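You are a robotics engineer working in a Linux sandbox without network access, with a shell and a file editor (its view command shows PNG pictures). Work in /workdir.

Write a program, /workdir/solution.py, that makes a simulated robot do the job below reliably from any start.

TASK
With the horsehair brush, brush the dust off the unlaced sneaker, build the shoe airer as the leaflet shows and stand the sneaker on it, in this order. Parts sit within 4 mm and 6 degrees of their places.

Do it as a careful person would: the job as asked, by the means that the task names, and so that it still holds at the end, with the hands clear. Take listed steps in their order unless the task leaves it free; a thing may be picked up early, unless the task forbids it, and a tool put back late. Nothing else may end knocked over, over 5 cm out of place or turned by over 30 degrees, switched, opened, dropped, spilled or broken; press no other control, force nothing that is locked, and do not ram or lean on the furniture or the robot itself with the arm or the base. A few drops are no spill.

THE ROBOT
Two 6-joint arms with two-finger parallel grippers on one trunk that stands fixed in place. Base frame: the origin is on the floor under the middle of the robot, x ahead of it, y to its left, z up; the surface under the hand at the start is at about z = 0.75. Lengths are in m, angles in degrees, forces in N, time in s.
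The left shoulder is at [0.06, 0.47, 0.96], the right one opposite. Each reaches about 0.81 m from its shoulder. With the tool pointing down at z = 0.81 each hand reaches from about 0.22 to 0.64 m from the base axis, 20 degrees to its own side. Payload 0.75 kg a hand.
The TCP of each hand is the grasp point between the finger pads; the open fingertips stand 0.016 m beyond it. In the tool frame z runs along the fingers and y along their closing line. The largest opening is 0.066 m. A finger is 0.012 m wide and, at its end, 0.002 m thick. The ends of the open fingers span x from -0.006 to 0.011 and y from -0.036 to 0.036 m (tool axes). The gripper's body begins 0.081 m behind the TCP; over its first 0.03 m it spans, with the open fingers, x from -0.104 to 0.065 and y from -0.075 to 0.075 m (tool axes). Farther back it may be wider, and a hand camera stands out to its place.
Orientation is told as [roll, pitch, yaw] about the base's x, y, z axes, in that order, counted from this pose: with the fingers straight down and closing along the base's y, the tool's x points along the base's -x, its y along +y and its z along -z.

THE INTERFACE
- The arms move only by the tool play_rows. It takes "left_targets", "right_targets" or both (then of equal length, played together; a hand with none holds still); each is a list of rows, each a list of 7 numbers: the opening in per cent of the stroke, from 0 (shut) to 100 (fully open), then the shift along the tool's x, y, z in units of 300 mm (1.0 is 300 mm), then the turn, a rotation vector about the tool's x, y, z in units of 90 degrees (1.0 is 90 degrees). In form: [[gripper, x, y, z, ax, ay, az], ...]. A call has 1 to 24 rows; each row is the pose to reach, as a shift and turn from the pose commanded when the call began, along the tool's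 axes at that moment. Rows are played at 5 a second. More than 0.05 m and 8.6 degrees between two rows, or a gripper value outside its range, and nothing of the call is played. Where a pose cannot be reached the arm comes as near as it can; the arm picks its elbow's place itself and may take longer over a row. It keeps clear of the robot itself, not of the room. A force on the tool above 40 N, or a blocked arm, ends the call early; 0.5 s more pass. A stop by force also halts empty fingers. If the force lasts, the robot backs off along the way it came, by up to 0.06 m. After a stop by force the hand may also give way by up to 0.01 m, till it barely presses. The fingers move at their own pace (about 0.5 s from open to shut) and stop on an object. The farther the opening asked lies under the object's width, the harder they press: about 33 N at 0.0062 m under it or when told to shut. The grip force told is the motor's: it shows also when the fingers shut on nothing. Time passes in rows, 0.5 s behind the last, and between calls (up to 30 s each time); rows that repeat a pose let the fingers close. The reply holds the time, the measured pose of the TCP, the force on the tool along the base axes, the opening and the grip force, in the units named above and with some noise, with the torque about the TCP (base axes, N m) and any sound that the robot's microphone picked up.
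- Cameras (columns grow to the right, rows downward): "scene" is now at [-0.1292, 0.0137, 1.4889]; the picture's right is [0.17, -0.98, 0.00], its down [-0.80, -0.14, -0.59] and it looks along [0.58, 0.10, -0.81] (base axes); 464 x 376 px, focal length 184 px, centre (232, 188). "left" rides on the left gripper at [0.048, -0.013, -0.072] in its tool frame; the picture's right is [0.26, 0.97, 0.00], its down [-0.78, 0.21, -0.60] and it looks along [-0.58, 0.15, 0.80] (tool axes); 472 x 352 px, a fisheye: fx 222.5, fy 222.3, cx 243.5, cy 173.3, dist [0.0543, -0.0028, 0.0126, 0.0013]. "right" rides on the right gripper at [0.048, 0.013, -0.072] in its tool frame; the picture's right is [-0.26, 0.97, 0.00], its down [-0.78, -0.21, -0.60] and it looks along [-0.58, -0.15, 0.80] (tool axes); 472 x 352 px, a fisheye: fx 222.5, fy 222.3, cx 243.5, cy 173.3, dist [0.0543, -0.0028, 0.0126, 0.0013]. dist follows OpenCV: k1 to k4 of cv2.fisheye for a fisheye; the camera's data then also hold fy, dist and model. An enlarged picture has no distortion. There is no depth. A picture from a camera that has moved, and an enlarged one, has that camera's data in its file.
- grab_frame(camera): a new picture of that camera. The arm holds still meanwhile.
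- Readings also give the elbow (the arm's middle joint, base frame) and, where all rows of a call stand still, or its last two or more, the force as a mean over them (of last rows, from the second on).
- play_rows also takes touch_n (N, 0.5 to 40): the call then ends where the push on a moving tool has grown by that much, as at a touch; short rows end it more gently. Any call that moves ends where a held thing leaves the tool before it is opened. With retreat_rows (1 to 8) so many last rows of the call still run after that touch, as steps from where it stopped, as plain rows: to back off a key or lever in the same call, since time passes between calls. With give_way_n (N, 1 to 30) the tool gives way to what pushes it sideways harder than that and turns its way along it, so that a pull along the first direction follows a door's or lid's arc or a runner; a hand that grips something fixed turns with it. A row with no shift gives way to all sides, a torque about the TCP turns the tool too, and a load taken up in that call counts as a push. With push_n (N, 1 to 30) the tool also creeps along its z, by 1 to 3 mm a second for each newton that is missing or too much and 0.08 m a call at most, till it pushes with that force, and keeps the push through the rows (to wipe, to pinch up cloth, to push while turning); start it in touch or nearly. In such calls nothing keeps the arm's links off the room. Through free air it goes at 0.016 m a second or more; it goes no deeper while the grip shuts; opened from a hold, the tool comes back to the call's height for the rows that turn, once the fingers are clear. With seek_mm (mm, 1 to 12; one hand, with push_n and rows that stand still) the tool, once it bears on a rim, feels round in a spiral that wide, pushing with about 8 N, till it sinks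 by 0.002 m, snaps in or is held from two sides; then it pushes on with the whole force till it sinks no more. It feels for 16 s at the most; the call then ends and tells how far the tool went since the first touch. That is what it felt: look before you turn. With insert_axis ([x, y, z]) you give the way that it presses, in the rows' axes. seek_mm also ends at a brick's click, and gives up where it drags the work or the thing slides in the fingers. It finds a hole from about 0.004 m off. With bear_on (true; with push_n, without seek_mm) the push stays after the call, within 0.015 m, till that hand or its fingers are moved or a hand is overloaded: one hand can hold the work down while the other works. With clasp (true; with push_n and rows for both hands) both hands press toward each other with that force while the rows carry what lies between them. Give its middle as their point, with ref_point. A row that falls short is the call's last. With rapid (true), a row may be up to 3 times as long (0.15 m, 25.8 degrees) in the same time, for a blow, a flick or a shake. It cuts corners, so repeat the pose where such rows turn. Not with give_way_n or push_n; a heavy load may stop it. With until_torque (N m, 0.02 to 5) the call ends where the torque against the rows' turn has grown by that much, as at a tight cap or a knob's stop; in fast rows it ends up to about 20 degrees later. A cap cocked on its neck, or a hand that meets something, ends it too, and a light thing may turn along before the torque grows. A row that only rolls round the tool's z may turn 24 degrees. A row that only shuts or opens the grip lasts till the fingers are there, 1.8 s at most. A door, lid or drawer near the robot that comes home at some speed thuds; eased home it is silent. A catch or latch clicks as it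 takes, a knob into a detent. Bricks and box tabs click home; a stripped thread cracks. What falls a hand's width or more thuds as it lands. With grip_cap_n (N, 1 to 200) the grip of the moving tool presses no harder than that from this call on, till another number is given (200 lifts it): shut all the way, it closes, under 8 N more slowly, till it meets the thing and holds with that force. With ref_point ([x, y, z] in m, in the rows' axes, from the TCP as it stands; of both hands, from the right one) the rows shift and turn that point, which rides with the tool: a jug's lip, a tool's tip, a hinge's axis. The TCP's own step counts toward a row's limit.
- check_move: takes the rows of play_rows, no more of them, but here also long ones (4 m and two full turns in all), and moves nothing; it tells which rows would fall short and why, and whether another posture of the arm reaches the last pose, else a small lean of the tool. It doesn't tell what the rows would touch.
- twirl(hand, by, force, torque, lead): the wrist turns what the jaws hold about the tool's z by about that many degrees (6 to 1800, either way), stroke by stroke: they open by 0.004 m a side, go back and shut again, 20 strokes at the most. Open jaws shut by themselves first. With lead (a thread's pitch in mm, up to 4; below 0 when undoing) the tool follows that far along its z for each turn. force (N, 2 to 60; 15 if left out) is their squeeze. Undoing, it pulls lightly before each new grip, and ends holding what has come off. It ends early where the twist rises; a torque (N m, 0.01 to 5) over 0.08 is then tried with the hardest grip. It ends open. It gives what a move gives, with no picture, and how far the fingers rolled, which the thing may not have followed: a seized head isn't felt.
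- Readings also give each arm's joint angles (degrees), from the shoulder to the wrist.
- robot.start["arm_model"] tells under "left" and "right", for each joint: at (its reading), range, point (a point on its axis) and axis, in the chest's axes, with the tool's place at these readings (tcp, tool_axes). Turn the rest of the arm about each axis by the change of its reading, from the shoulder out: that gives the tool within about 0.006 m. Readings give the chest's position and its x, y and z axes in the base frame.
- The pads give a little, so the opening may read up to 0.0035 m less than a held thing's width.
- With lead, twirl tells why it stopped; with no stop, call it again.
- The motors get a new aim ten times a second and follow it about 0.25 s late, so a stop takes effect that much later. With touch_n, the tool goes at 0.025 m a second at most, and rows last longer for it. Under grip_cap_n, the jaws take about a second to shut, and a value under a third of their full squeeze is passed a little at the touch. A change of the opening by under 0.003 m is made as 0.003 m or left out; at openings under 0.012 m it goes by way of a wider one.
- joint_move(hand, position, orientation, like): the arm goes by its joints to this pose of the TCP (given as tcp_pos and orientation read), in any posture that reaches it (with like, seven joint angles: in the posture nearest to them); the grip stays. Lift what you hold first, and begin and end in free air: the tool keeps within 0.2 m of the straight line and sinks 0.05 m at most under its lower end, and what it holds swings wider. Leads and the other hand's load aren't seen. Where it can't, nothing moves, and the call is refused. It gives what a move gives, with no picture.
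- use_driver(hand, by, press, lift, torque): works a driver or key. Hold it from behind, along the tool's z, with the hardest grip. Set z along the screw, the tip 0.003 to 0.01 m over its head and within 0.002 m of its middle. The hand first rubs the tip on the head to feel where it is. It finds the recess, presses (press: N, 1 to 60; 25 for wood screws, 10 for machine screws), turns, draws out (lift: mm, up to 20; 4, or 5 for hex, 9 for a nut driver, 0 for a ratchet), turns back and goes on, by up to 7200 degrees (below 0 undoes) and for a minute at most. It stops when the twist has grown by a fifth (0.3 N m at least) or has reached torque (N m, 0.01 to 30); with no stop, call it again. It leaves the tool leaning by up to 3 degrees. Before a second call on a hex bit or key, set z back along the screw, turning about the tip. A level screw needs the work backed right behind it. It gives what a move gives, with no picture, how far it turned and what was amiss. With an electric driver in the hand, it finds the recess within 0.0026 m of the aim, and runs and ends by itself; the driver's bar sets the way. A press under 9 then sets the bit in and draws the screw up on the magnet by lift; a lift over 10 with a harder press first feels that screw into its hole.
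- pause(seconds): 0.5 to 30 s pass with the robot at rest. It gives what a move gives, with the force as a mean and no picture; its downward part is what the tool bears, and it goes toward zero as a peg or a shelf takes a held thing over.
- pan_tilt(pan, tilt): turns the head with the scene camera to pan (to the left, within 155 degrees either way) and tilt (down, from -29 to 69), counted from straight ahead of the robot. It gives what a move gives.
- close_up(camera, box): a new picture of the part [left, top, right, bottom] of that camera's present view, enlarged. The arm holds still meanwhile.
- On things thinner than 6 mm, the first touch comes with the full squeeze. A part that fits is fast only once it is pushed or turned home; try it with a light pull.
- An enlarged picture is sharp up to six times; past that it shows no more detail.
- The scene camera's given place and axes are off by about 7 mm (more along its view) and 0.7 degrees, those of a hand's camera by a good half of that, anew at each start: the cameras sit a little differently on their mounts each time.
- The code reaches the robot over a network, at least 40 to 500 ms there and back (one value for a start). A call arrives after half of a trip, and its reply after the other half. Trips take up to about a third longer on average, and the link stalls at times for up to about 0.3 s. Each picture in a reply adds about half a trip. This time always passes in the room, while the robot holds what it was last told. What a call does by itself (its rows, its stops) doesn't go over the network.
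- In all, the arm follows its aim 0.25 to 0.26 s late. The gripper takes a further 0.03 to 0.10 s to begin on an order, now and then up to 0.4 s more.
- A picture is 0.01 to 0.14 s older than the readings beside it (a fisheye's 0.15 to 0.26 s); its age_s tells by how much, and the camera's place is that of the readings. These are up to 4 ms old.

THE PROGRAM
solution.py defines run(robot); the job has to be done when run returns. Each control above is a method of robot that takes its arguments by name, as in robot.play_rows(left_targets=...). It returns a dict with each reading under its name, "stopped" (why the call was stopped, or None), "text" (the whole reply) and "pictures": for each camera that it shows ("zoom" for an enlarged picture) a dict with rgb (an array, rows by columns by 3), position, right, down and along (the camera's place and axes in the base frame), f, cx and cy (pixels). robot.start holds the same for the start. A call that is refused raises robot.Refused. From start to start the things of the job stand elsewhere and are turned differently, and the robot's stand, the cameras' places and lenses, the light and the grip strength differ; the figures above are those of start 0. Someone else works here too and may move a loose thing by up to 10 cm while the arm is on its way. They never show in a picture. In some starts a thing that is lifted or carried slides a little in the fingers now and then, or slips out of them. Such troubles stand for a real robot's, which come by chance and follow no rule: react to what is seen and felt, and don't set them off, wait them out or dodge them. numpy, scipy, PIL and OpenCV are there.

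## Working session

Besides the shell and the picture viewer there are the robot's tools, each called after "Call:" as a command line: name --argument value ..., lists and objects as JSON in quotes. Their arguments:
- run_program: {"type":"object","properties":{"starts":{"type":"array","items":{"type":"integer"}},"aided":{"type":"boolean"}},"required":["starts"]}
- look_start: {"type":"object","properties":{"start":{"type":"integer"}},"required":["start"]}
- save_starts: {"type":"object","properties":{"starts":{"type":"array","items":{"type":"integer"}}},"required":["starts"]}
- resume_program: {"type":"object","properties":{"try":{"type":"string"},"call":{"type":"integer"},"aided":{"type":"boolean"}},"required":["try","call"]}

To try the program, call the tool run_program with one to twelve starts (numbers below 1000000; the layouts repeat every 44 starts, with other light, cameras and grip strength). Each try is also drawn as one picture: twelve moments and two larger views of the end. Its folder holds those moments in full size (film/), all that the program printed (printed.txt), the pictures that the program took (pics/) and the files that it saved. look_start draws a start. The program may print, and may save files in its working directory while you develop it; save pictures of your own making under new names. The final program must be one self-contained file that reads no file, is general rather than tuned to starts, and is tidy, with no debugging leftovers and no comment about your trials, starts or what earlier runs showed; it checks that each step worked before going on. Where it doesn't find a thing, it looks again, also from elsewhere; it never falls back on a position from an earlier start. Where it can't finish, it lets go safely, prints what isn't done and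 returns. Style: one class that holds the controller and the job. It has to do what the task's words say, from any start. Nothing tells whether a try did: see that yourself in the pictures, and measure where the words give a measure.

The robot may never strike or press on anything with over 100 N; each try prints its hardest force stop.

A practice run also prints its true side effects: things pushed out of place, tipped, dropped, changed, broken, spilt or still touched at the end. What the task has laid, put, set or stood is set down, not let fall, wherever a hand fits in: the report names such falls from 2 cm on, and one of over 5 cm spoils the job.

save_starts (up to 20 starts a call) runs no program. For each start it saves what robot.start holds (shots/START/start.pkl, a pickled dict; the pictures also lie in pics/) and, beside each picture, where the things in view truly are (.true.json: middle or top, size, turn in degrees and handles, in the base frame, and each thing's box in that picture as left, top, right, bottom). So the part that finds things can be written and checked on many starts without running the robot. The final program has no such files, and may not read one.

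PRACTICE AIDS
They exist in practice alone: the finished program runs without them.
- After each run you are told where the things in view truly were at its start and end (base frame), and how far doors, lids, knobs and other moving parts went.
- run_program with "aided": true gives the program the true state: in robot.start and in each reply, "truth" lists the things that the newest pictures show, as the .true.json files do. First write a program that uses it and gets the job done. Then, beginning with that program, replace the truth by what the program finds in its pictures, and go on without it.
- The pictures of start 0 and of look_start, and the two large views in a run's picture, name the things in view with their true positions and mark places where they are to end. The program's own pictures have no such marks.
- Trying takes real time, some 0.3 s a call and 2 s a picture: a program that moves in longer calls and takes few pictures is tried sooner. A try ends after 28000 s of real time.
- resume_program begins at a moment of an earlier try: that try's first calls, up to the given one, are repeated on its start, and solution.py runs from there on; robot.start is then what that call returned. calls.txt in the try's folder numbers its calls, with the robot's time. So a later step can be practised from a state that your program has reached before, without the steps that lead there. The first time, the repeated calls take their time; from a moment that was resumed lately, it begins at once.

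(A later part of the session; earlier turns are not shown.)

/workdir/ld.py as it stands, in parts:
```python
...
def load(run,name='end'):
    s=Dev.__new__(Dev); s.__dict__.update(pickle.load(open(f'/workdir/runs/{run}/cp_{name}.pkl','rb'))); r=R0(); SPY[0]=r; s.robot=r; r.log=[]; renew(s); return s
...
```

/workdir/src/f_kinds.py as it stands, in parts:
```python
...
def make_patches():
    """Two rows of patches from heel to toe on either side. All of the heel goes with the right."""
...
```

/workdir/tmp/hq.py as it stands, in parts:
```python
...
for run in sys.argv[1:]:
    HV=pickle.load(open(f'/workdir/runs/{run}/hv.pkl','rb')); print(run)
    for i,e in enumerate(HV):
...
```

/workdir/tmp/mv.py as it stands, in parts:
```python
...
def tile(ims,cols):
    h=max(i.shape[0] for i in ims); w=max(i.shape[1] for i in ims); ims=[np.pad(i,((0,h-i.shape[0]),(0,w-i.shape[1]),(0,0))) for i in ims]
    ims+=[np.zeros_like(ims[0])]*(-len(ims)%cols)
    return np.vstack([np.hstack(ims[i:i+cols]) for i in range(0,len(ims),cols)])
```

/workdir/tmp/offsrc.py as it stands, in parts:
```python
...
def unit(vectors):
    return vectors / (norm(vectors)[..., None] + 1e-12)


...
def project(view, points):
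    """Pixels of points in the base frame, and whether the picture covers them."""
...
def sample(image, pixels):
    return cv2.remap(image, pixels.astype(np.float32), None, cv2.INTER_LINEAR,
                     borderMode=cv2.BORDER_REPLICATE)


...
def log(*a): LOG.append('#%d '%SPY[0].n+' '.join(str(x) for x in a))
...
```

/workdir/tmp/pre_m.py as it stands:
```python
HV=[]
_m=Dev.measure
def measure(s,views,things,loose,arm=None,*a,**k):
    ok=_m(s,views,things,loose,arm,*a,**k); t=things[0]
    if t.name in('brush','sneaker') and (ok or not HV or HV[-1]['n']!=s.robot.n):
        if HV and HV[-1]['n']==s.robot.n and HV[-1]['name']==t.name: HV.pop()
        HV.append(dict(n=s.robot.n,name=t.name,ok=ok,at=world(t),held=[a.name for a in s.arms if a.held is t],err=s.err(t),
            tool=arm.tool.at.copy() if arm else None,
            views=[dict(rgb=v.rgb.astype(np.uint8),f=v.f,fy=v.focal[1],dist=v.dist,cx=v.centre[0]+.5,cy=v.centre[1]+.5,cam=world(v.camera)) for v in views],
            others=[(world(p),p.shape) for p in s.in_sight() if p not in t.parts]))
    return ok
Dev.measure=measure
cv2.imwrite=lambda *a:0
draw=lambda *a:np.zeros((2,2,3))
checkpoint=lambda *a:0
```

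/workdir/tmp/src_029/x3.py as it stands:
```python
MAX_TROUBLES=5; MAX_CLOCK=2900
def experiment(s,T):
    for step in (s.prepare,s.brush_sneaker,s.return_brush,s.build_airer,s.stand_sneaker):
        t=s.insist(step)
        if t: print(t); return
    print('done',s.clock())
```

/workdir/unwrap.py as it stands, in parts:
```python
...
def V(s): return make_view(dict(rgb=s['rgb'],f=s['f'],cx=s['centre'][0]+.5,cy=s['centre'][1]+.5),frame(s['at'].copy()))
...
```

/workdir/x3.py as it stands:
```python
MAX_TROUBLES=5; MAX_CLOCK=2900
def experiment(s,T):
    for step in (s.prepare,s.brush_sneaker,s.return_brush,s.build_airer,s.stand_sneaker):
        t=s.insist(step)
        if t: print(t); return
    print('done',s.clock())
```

View /workdir/tmp/a.png

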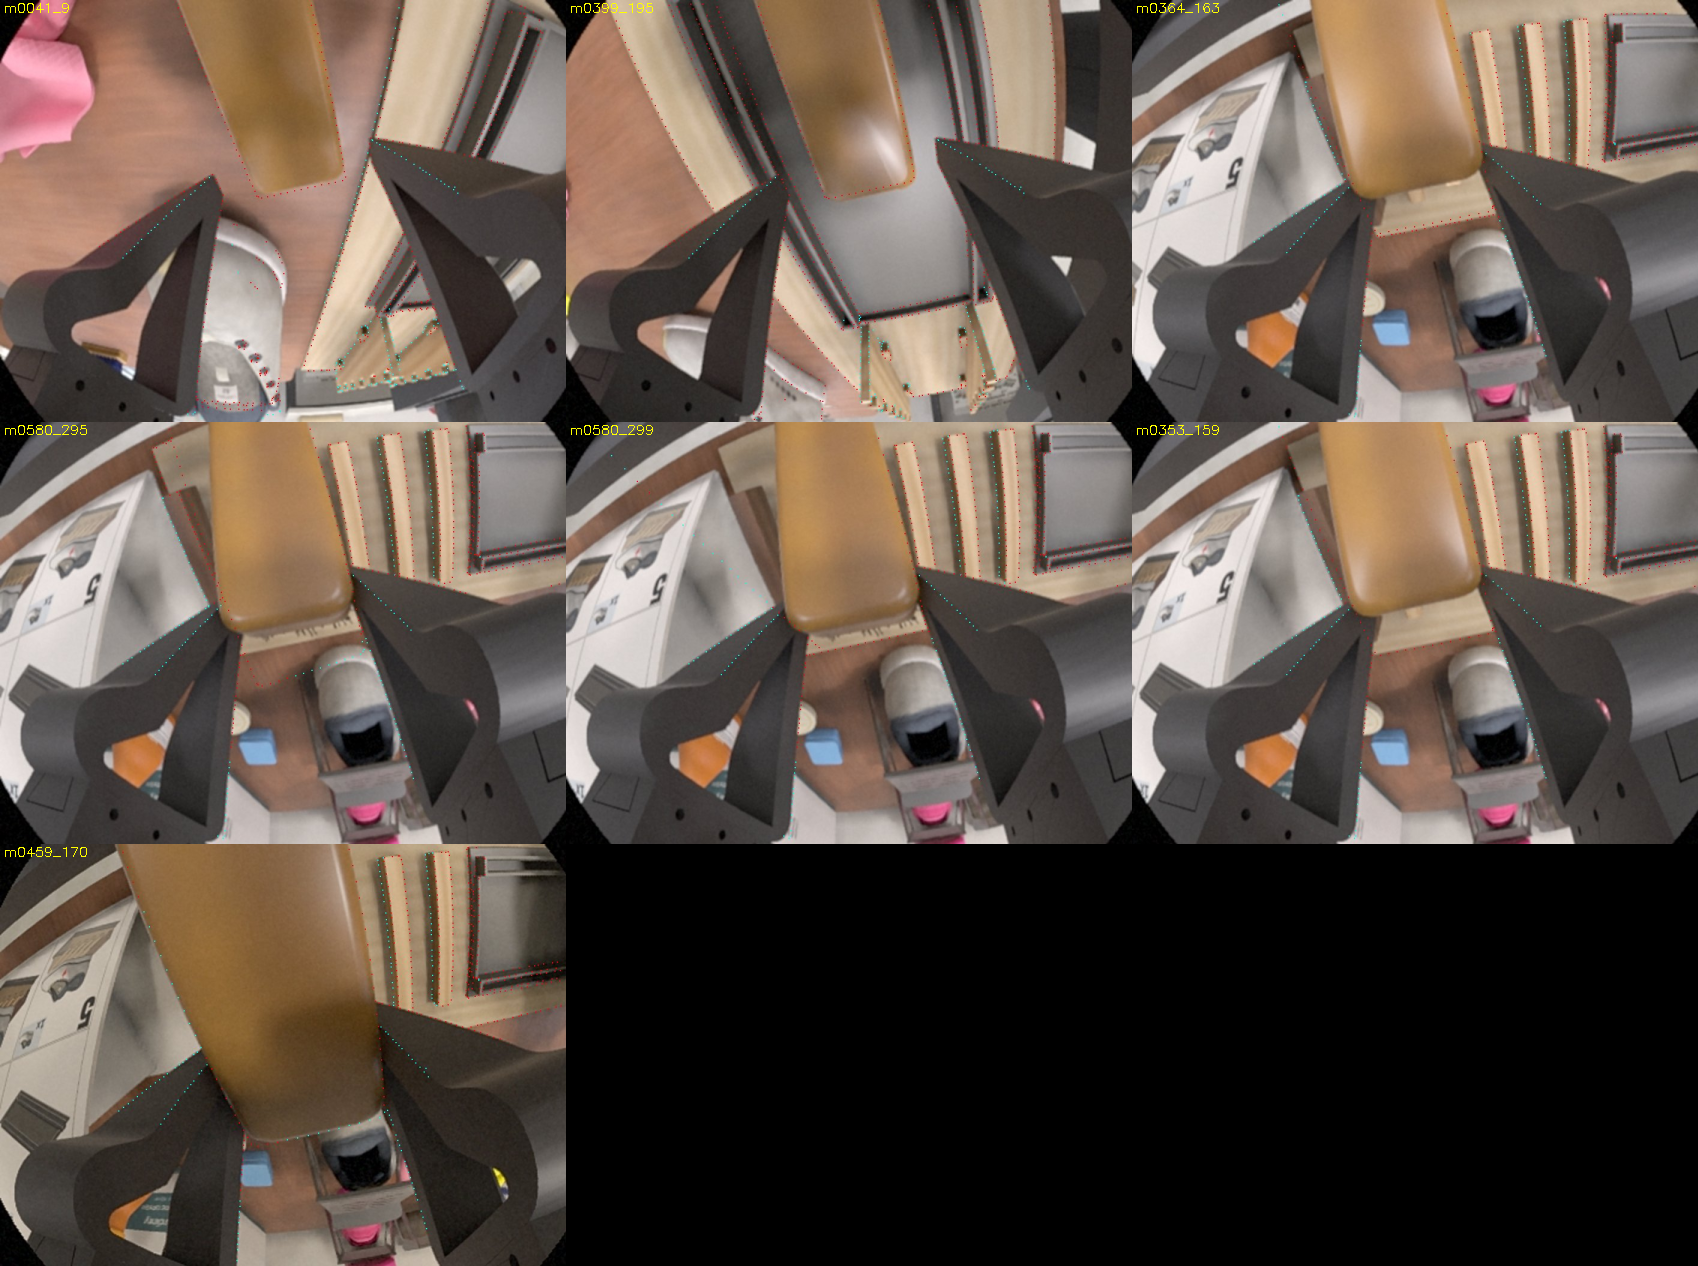

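View /workdir/tmp/b.png

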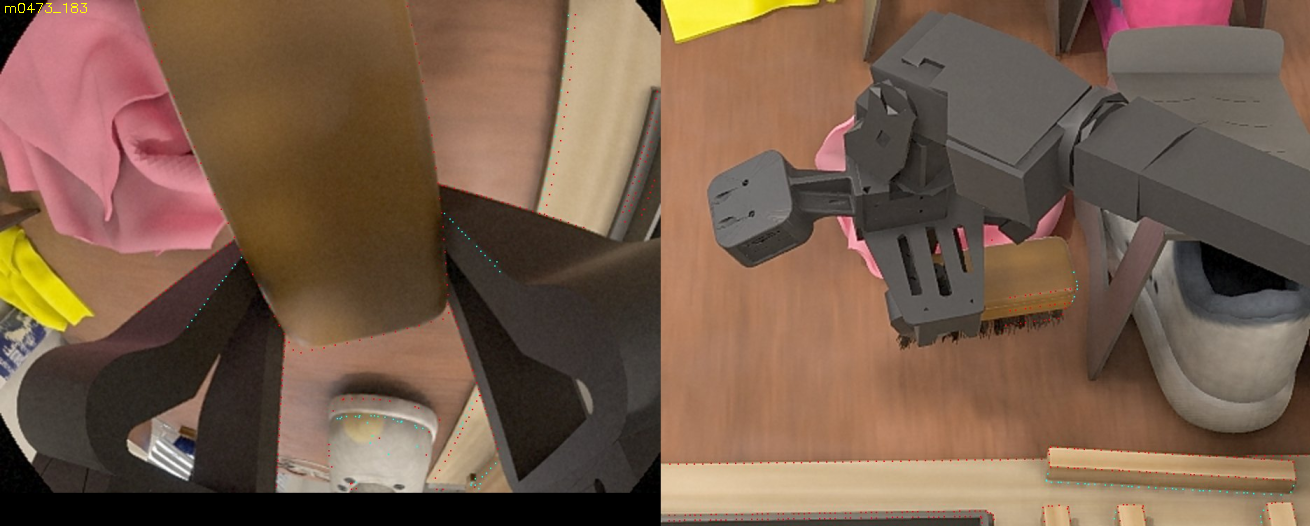

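```bash
cd /workdir; cat replay.py; cat > tmp/rpm.sh <<'E'
#!/bin/bash
cd /workdir; SRC=/workdir/tmp/src_${2:-029} N=1 PRE="$(cat tmp/pre_m.py)" ./py replay.py $1 tmp/src_${2:-029}/x3.py "pickle.dump(HV2,open('/workdir/runs/$1/mv.pkl','wb')); print(len(HV2))" 2>&1 | tail -2 | cut -c1-200
E
sed -i 's/HV/HV2/g' tmp/pre_m.py; (tmp/rpm.sh 029_start237; tmp/rpm.sh 029_start229) > tmp/r0.txt 2>&1 &
tmp/rpm.sh 029_start223 > tmp/r1.txt 2>&1 &
cat > tmp/q.py <<'E'
from unwrap import *
ps=make_patches(); ims=[]
for run,ks in (('029_start223',(16,19,20,24)),('029_start231',(17,22,23,24)),('029_start229',(5,14,25,27))):
    HV=pickle.load(open(f'/workdir/runs/{run}/hv.pkl','rb'))
    for k in ks:
        e=[e for e in HV if e['kind']=='hue' and e['patch']==k][0]; view=V(e); p=ps[k]
        colours = np.log(cv2.GaussianBlur(view.rgb, (0, 0), 1.5) + 1)
        hues, square = colours[..., 2] - colours[..., 0], np.ones((7, 7))
        steep = cv2.morphologyEx(np.dstack([hues, colours[..., 1] / 4]), cv2.MORPH_GRADIENT, square)
        im=view.rgb[...,::-1].astype(np.uint8).copy(); px=project(view,p.spots)[0]; st=sample(steep,px).reshape(-1,2); br=sample(view.rgb.mean(2),px).ravel()
        for (x,y),a,b in zip(px.reshape(-1,2).astype(int),st,br): im[y,x]=(0,255,0) if a.max()<.07 and b>70 else (0,0,255)
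        cv2.putText(im,'%d f%.2f st%.3f %.3f b%.0f'%(k,unit(e['at'][:3,3]-p.spots[4,4])@p.axes[:,2],*np.median(st,0),np.median(br)),(2,14),0,.5,(0,255,255),1); ims.append(im)
tile(ims,4)
E
./py tmp/q.py
```

```text
# replay.py run exp [snippet]: feed a run's logged replies to the present code
import sys,pickle,glob,os
run_,exp=sys.argv[1:3]
src=''.join(open(f).read() for f in sorted(glob.glob(os.environ.get('SRC','/workdir/src')+'/[a-y]_*.py')))+open('/workdir/wrap.py').read()+open('/workdir/'+exp).read()
open('/workdir/tmp/replayed.py','w').write(src); exec(compile(src,'/workdir/tmp/replayed.py','exec'))
LG=pickle.load(open(f'/workdir/runs/{run_}/log.pkl','rb'))
class End(Exception): pass
class Fake:
    Refused=KeyError
    def __init__(s): s.start=LG[0][2]; s.i=0
    def __getattr__(s,name):
        def f(**kw):
            s.i+=1
            if s.i>=len(LG) or s.i>STOP or LG[s.i][0]!=name: raise End('log ends/diverges at %d: %s'%(s.i,name))
            return LG[s.i][2]
        return f
STOP=int(os.environ.get('STOP',1e9))
RP='/workdir/tmp/rp'+run_[-3:]; os.makedirs(RP,exist_ok=True); os.chdir(RP); [os.remove(f) for f in glob.glob('*')]
if os.environ.get('PRE'): exec(os.environ['PRE'])
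spy=SPY[0]=Spy(Fake()); s=Dev(spy)
try: experiment(s,truth(LG[0][2]))
except (End,KeyboardInterrupt) as e: print(e)
except Exception: print(traceback.format_exc()[-900:])
print('\n'.join(LOG[-int(os.environ.get('N',30)):]))
if len(sys.argv)>3: exec(sys.argv[3])
```

View /workdir/tmp/a.png

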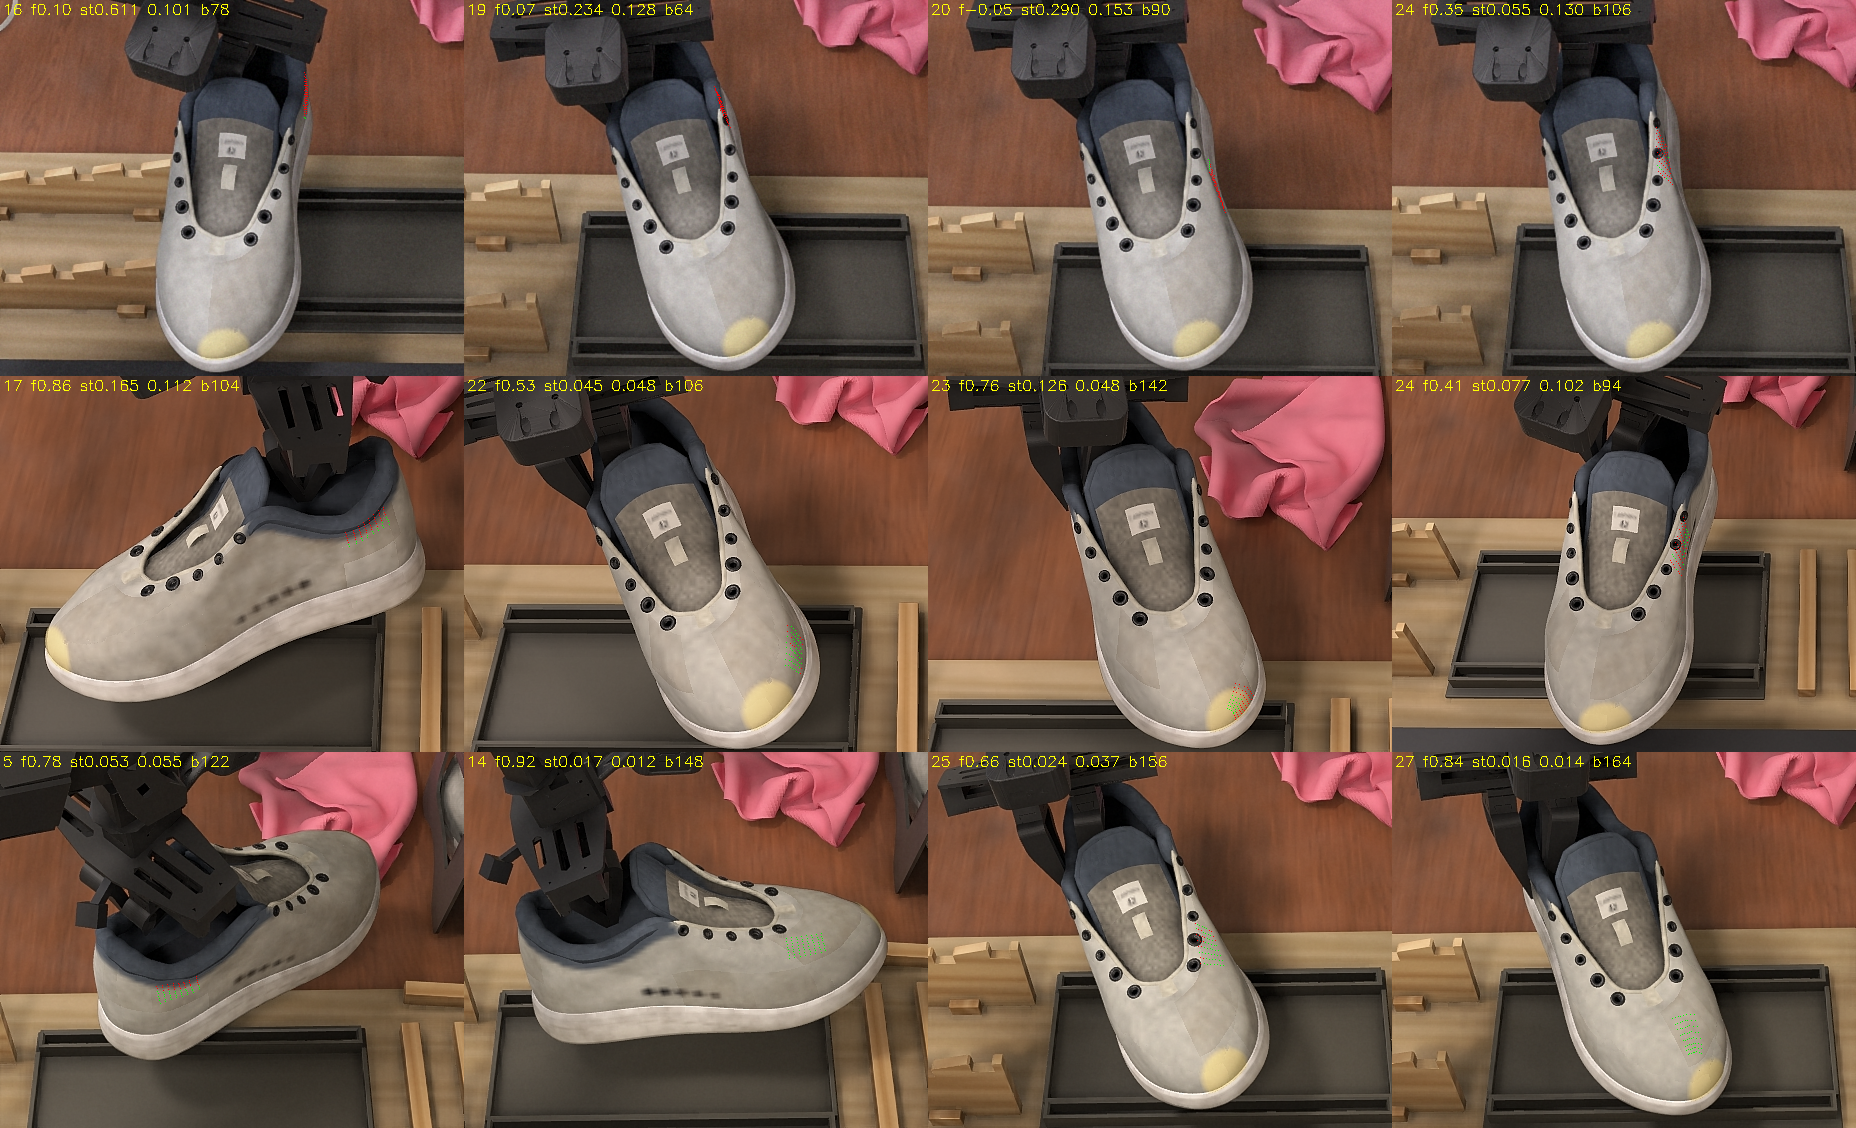

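```bash
cd /workdir; ls; wc -l src/*; cat tmp/r0.txt tmp/r1.txt | tail -20; ps aux | grep python | head
```

```text
__pycache__
dev.py
dims.py
ev
last
ld.py
mk.sh
mock.py
mocks.sh
mont.py
off.py
old
pho.py
pics
py
replay.py
runs
shots
solution.py
src
start0
tmp
unwrap.py
wrap.py
x1.py
x2.py
x3.py
  123 src/a_head.py
   92 src/b_shapes.py
   90 src/c_parts.py
  241 src/d_fit.py
  189 src/e_arm.py
  137 src/f_kinds.py
  140 src/g_control.py
  171 src/h_see.py
  223 src/i_handle.py
  110 src/j_brush.py
  127 src/k_job.py
    4 src/z_run.py
 1647 total
agent     9353  0.0  0.0   4320  2644 ?        S    02:43   0:00 grep python
```

```bash
cd /workdir; cat src/a_head* src/b_shapes* src/c_parts*
```

```text
"""Brush the dust off the unlaced sneaker, build the shoe airer, stand the sneaker on it.

The arms' readings are some millimetres and degrees off, so every grasp and every placing is
measured: shape models of the things are fitted to the edges in the scene camera's and the hand
cameras' pictures. The joints have friction, so the hands are brought to a pose by a servo on the
joint readings. Lengths are in metres, poses are 4 x 4 matrices.
"""
import bisect
import contextlib
import itertools
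import math
import operator
from types import SimpleNamespace as Record

import cv2
import numpy as np
from scipy import ndimage

MM = 0.001
DEG = math.pi / 180
COST = operator.attrgetter('cost')


# ---------------------------------------------------------------- poses and frames

def turn(vector):
    """Rotation matrix of a rotation vector."""
    return cv2.Rodrigues(np.asarray(vector, float))[0]


def turn_of(matrix):
    """Rotation vector of a rotation matrix or a pose."""
    axis = (matrix[[2, 0, 1], [1, 2, 0]] - matrix[[1, 2, 0], [2, 0, 1]]) / 2
    sine, cosine = math.hypot(*axis), (matrix[:3, :3].trace() - 1) / 2
    if sine < 1e-3 and cosine < 0:
        return cv2.Rodrigues(matrix[:3, :3])[0].ravel()
    return axis * math.atan2(sine, cosine) / max(sine, 1e-12)


def pose(place=(0, 0, 0), axes=None):
    result = np.eye(4)
    result[:3, 3] = place
    if axes is not None:
        result[:3, :3] = axes
    return result


def shift(x=0.0, y=0.0, z=0.0):
    return pose((x, y, z))


def spin(x=0.0, y=0.0, z=0.0):
    """A turn about x, then y, then z, in degrees."""
    return pose(axes=turn((0, 0, z * DEG)) @ turn((0, y * DEG, 0)) @ turn((x * DEG, 0, 0)))


def inverse(a):
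    return pose(-a[:3, :3].T @ a[:3, 3], a[:3, :3].T)


def apply(a, points):
    return np.asarray(points, float) @ a[:3, :3].T + a[:3, 3]


def gap(a, b):
    """Shift and turn, along the common axes, that lead from pose a to pose b."""
    return np.r_[b[:3, 3] - a[:3, 3], turn_of(b[:3, :3] @ a[:3, :3].T)]


def moved(a, step):
    return pose(a[:3, 3] + step[:3], turn(step[3:]) @ a[:3, :3])


def nearest_axes(rows):
    """The rotation matrix nearest to three axes."""
    left, _, right = np.linalg.svd(np.array(rows, float).T)
    return left @ right


def yaw_of(a):
    return math.atan2(a[1, 0], a[0, 0]) / DEG


def norm(vectors):
    return np.linalg.norm(vectors, axis=-1)


def unit(vectors):
    return vectors / (norm(vectors)[..., None] + 1e-12)


def frame(at=None, parent=None, shape=None, **more):
    """A node in the tree of frames: a thing, a tool or a camera. It equals only itself."""
    return Record(key=object(), at=np.eye(4) if at is None else at, parent=parent, shape=shape, **more)


def make_thing(name, *shapes, **more):
    """A loose thing: a frame with its first shape, on which its other shapes hang."""
    thing = frame(None, None, shapes[0], name=name, home=None, **more)
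    thing.corners = np.vstack([shape.corners for shape in shapes])
    thing.parts = [thing] + [frame(None, thing, shape) for shape in shapes[1:]]
    return thing


def world(node):
    return node.at if node.parent is None else world(node.parent) @ node.at


def hangs_on(node, other):
    return node is not None and (node is other or hangs_on(node.parent, other))


def attach(node, parent):
    """Hang a frame on another parent and leave it where it is."""
    at = world(node)
    node.parent, node.at = parent, at if parent is None else inverse(world(parent)) @ at


def spread(shifts, turns):
    """Doubt about a pose along its own axes, from millimetres and degrees."""
    return np.diag(np.r_[np.broadcast_to(shifts, 3) * MM, np.broadcast_to(turns, 3) * DEG])


# ---------------------------------------------------------------- shapes

BEECH, PINE, SLATE, WALNUT = (220, 176, 118), (180, 152, 108), (75, 71, 62), (88, 60, 40)


def block(x, y, z):
    """The 8 corners of a box, from its ranges in millimetres."""
    return np.array(list(itertools.product(x, y, z)), float) * MM


def wedge(low, high):
    """The 8 corners of a block between two level rectangles, each (x range, y range, z) in mm."""
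    return np.array([(end[0][i], end[1][j], end[2]) for i in (0, 1) for j in (0, 1)
                     for end in (low, high)], float) * MM


def loft(low, high):
    """Blocks between two rings, each a list of stations (x, right y, left y, z) in mm."""
    rings = np.array([low, high], float) * MM
    return [np.array([ring[k + i, [0, 1 + j, 3]] for i in (0, 1) for j in (0, 1) for ring in rings])
            for k in range(len(low) - 1)]


def reach_into(planes, points):
    """How far points lie outside the nearest block (negative: inside)."""
    return (np.einsum('mfk,nk->nmf', planes[..., :3], points) - planes[..., 3]).max(2).min(1)


def make_shape(blocks, colour=None, pitch=8 * MM, glossy=False, swell=0):
    """A union of convex blocks: their faces, and points along its edges. swell is the share by
    which it may look larger or smaller along its axes."""
    corners = np.array(blocks)
    cube = corners.reshape(-1, 2, 2, 2, 3)
    planes = []
    for axis, end in itertools.product((1, 2, 3), (0, 1)):
        face = cube.take(end, axis)
        normal = unit(np.cross(face[:, 1, 1] - face[:, 0, 0], face[:, 1, 0] - face[:, 0, 1]))
        middle = face.mean((1, 2))
        normal *= np.sign(((middle - corners.mean(1)) * normal).sum(1))[:, None]
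        planes.append(np.c_[normal, (normal * middle).sum(1)])
    planes, points, tangents = np.stack(planes, 1), [], []
    for axis in (1, 2, 3):
        for a, b in zip(cube.take(0, axis).reshape(-1, 3), cube.take(1, axis).reshape(-1, 3)):
            count = round(norm(b - a) / pitch)
            points += [a + (b - a) * (k + 0.5) / count for k in range(count)]
            tangents += [unit(b - a)] * count
    points, tangents = np.array(points), np.array(tangents)
    across = unit(np.cross(tangents, (0.31, 0.52, 0.83)))
    filled = sum(reach_into(planes, points + 0.1 * MM * (
        math.cos(a) * across + math.sin(a) * np.cross(tangents, across))) < 0
        for a in np.arange(12) * math.pi / 6)
    keep = np.flatnonzero(filled % 6)
    keep = keep[np.sort(np.unique(np.round(points[keep] / MM, 1), axis=0, return_index=True)[1])]
    corners = corners.reshape(-1, 3)
    return Record(planes=planes, points=points[keep], tangents=tangents[keep], pitch=pitch,
                  corners=corners, bounds=np.stack([corners.min(0), corners.max(0)]),
                  colour=colour, glossy=glossy, swell=swell)


def distance(a, b, enough):
    """How far two things are apart (negative: they overlap), but no more than is enough."""
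    between = inverse(world(a)) @ world(b)
    for one, other, at in ((a, b, between), (b, a, inverse(between))):
        low, high = one.shape.bounds + np.array([[-1], [1]]) * max(enough, 0)
        corners = apply(at, other.shape.corners)
        if (corners.max(0) < low).any() or (corners.min(0) > high).any():
            break
        points = apply(at, other.shape.points)
        near = points[((points > low) & (points < high)).all(1)]
        if len(near):
            enough = min(enough, reach_into(one.shape.planes, near).min())
    return enough


def bounds_of(things):
    """The lowest and the highest corner of each thing's box along the base's axes."""
    corners = [apply(world(thing), thing.shape.corners) for thing in things]
    return np.array([points.min(0) for points in corners]), np.array([points.max(0) for points in corners])


def overlap(a, b):
    """Whether the core of one thing lies in another."""
    core = 0.7 * a.shape.points + 0.3 * a.shape.corners.mean(0)
    return reach_into(b.shape.planes, apply(inverse(world(b)) @ world(a), core[::3])).min() < 0


def misplaced(thing, goal):
    """How far a thing's corners are from where they should be, along each of the goal's axes."""
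    corners = thing.shape.corners
    return np.abs(apply(inverse(goal) @ world(thing), corners) - corners).max(0)


def foot_blocks():
    blocks = [block((-75, 75), (-135, 135), (0, 4))]
    for x, s in itertools.product((-58, 58), (-1, 1)):
        blocks += [block((x + s * 4.7, x + s * 8.5), (-130, 130), (4, 18)),
                   block((x - 4.7, x + 4.7), (s * 125.9, s * 130), (4, 18))]
    return blocks + [block((-49.5, 49.5), (s * 129.3, s * 132.7), (4, 12.4)) for s in (-1, 1)]


def side_blocks():
    """A side stands along y with its low end at +y: seven teeth with six notches between them."""
    cuts = [124.8] + [y + s * 8.25 for y, _ in NOTCHES for s in (1, -1)] + [-124.8]
    blocks = []
    for k, (high, low) in enumerate(zip(cuts, cuts[1:])):
        corners = block((-4, 4), (low, high), (0, NOTCHES[k // 2][1] if k % 2 else 1))
        if k % 2 == 0:
            corners[1::2, 2] = 60.5 * MM - 0.138 * corners[1::2, 1]
        blocks.append(corners)
    return blocks


def sneaker_shapes():
    """Sole, upper, collar with tongue, eyelets and the dark inside; the toe points along x."""
    tread, welt, waist, top = SNEAKER_RINGS
    collar = loft([(-127, 0, 10, 92), (-120, 0, 23, 88), (-108, 18, 33, 80), (-87, 28, 39, 75),
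                   (-55, 33, 40, 80), (-32, 36, 39, 93), (-18, 37, 40, 99)],
                  [(-127, 0, 11, 103), (-113, 0, 23, 105), (-106, 17, 32, 93), (-85, 25, 39, 81),
                   (-58, 30, 43, 88), (-37, 31, 44, 105), (-19, 33, 42, 109)])
    tongue = loft([(-26, -29, 33, 98), (-20, -30, 30, 105)], [(-42, -25, 25, 124), (-40, -23, 24, 123)])
    eyelets = [block((x - 3.2, x + 3.2), (s * y - 2.6, s * y + 2.6), (z - 2, z + 2.5)) for s in (1, -1)
               for x, y, z in ((51, 22, 67), (35, 29, 72), (18, 34, 78), (3, 38, 86), (-13, 41, 96))]
    inside = loft(*(top[1:6] * (1, 0.8, 0.8, 1) + (0, 0, 0, z) for z in (-3, 2)))
    return [make_shape(blocks, colour, 2.5 * MM, swell=0.01) for blocks, colour in (
        (loft(tread, welt), (230, 215, 192)),
        (loft(welt, waist) + loft(waist, top), (195, 184, 158)),
        (collar + [b * (1, -1, 1) for b in collar] + tongue, (93, 97, 100)),
        (eyelets, (40, 40, 42)), (inside, (32, 35, 38)))]


# Level cuts through the sneaker from its tread to its collar, as stations from heel to toe.
SNEAKER_RINGS = np.array([
    [(-134, -10, 11, 6), (-127, -24, 25, 4), (-110, -36, 37, 1), (-86, -39, 40, 1),
     (-55, -40, 38, 1), (-20, -43, 38, 2), (15, -49, 47, 1), (50, -53, 54, 1),
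     (80, -48, 52, 3), (107, -32, 41, 7), (122, -14, 28, 12), (131, -2, 13, 15)],
    [(-132, -8, 8, 30), (-125, -23, 23, 31), (-110, -34, 35, 31), (-86, -37, 38, 30),
     (-55, -37, 36, 30), (-20, -40, 36, 27), (15, -47, 44, 22), (50, -50, 51, 19),
     (80, -45, 49, 21), (106, -31, 42, 25), (122, -15, 28, 28), (130, 0, 13, 29)],
    [(-133, -9, 9, 60), (-126, -23, 22, 60), (-110, -35, 33, 60), (-86, -40, 37, 58),
     (-55, -44, 39, 54), (-20, -48, 42, 55), (15, -49, 46, 51), (50, -49, 49, 46),
     (80, -42, 47, 44), (105, -28, 36, 41), (118, -11, 24, 39), (126, 0, 14, 37)],
    [(-132, -7, 7, 87), (-124, -18, 18, 90), (-108, -28, 29, 82), (-86, -34, 34, 74),
     (-55, -39, 38, 80), (-20, -40, 39, 99), (15, -35, 33, 81), (50, -22, 21, 69),
     (78, -17, 19, 62), (101, -11, 16, 58), (114, -3, 12, 50), (123, 2, 8, 44)]])
NOTCHES = [(110 - 44 * k, 34.3 + 6.07 * k) for k in range(6)]  # y and floor height on a side, mm
SLOT_X, SLOT_FLOOR = 58 * MM, 4 * MM
BOARD_THICKNESS = 6 * MM

FOOT = make_shape(foot_blocks(), SLATE, 3 * MM)
SIDE = make_shape(side_blocks(), BEECH, 2 * MM)
# The bars are 15 mm wide; in some lights their rounded edges show a little inside of that.
SLAT = make_shape([block((-71.8, 71.8), (-7.3, 7.3), (0, 14.85))], BEECH, 2 * MM, swell=(0, 0.04, 0))
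HEEL_STOP = make_shape([block((-71.8, 71.8), (-7.3, 7.3), (0, 41.85))], WALNUT, 2 * MM,
                       glossy=True, swell=(0, 0.04, 0))
BOARD = make_shape([block((-117.5, 117.5), (-405, 405), (-6, 0))], PINE, 5 * MM)
CLEATS = make_shape([block((x + s * 5.2, x + s * 12.4), (y - 11.7, y + 11.7), (0, 12))
                     for x in (-50, 50) for y in (205, 345) for s in (-1, 1)], BEECH, 2 * MM)
BRUSH = [make_shape([block((-53.2, 53.2), (-19.5, 19.5), (23.5, 41.6))], (190, 123, 52), 3 * MM, swell=0.01),
         make_shape([block((-51.5, 51.5), (-17.5, 17.5), (0, 23.5))], (48, 30, 18), 3 * MM, swell=0.02)]
SNEAKER = sneaker_shapes()
# Room that the hands keep out of, seen from the board: the leaflet and the other shoe care things.
KEEP_OUT = make_shape([wedge(((-100, 100), (-840, -413), -6), ((80, 100), (-840, -413), 262)),
                       block((155, 400), (-358, -202), (-6, 145)),
                       block((132, 160), (-330, -226), (-6, 105)),
                       block((135, 600), (-900, -530), (-6, 250)),
                       block((480, 700), (-530, 500), (-6, 250))], pitch=15 * MM)
PLATFORM = make_shape([block((-300, 178), (-600, 600), (770, 842))], pitch=20 * MM)
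TABLE = make_shape([block((-200, 1200), (-1000, 1000), (700, 750))], (148, 99, 74), 0.2)

FINGERS = [make_shape([wedge(((-0.9, 9.4), (0.3 * s, 1.4 * s), 17.9), ((-18, 19), (4.8 * s, 23.9 * s), -32)),
                       wedge(((-18, 19), (4.8 * s, 23.9 * s), -32), ((-26.4, 22), (7.3 * s, 20 * s), -55))],
                      (45, 45, 45), 1.5 * MM) for s in (1, -1)]
KNUCKLES = [make_shape([wedge(((-8, 22), (5 * s, 24 * s), -33), ((-20, 30), (6 * s, 27 * s), -48)),
                        block((-20, 30), (6 * s, 27 * s), (-82, -48))]) for s in (1, -1)]
PALM = make_shape([block((-30, 30), (-75, 75), (-112, -74)),
                   block((-104, -30), (-25, 25), (-135, -83)),
                   block((-32, 32), (-32, 32), (-225, -112))])
CAMERA_POD = make_shape([block((30, 65), (-24, 24), (-92, -66))])
FOREARM = make_shape([block((-20, 130), (-40, 40), (-35, 35)),
                      block((130, 330), (-25, 25), (-25, 25))], pitch=20 * MM)
```

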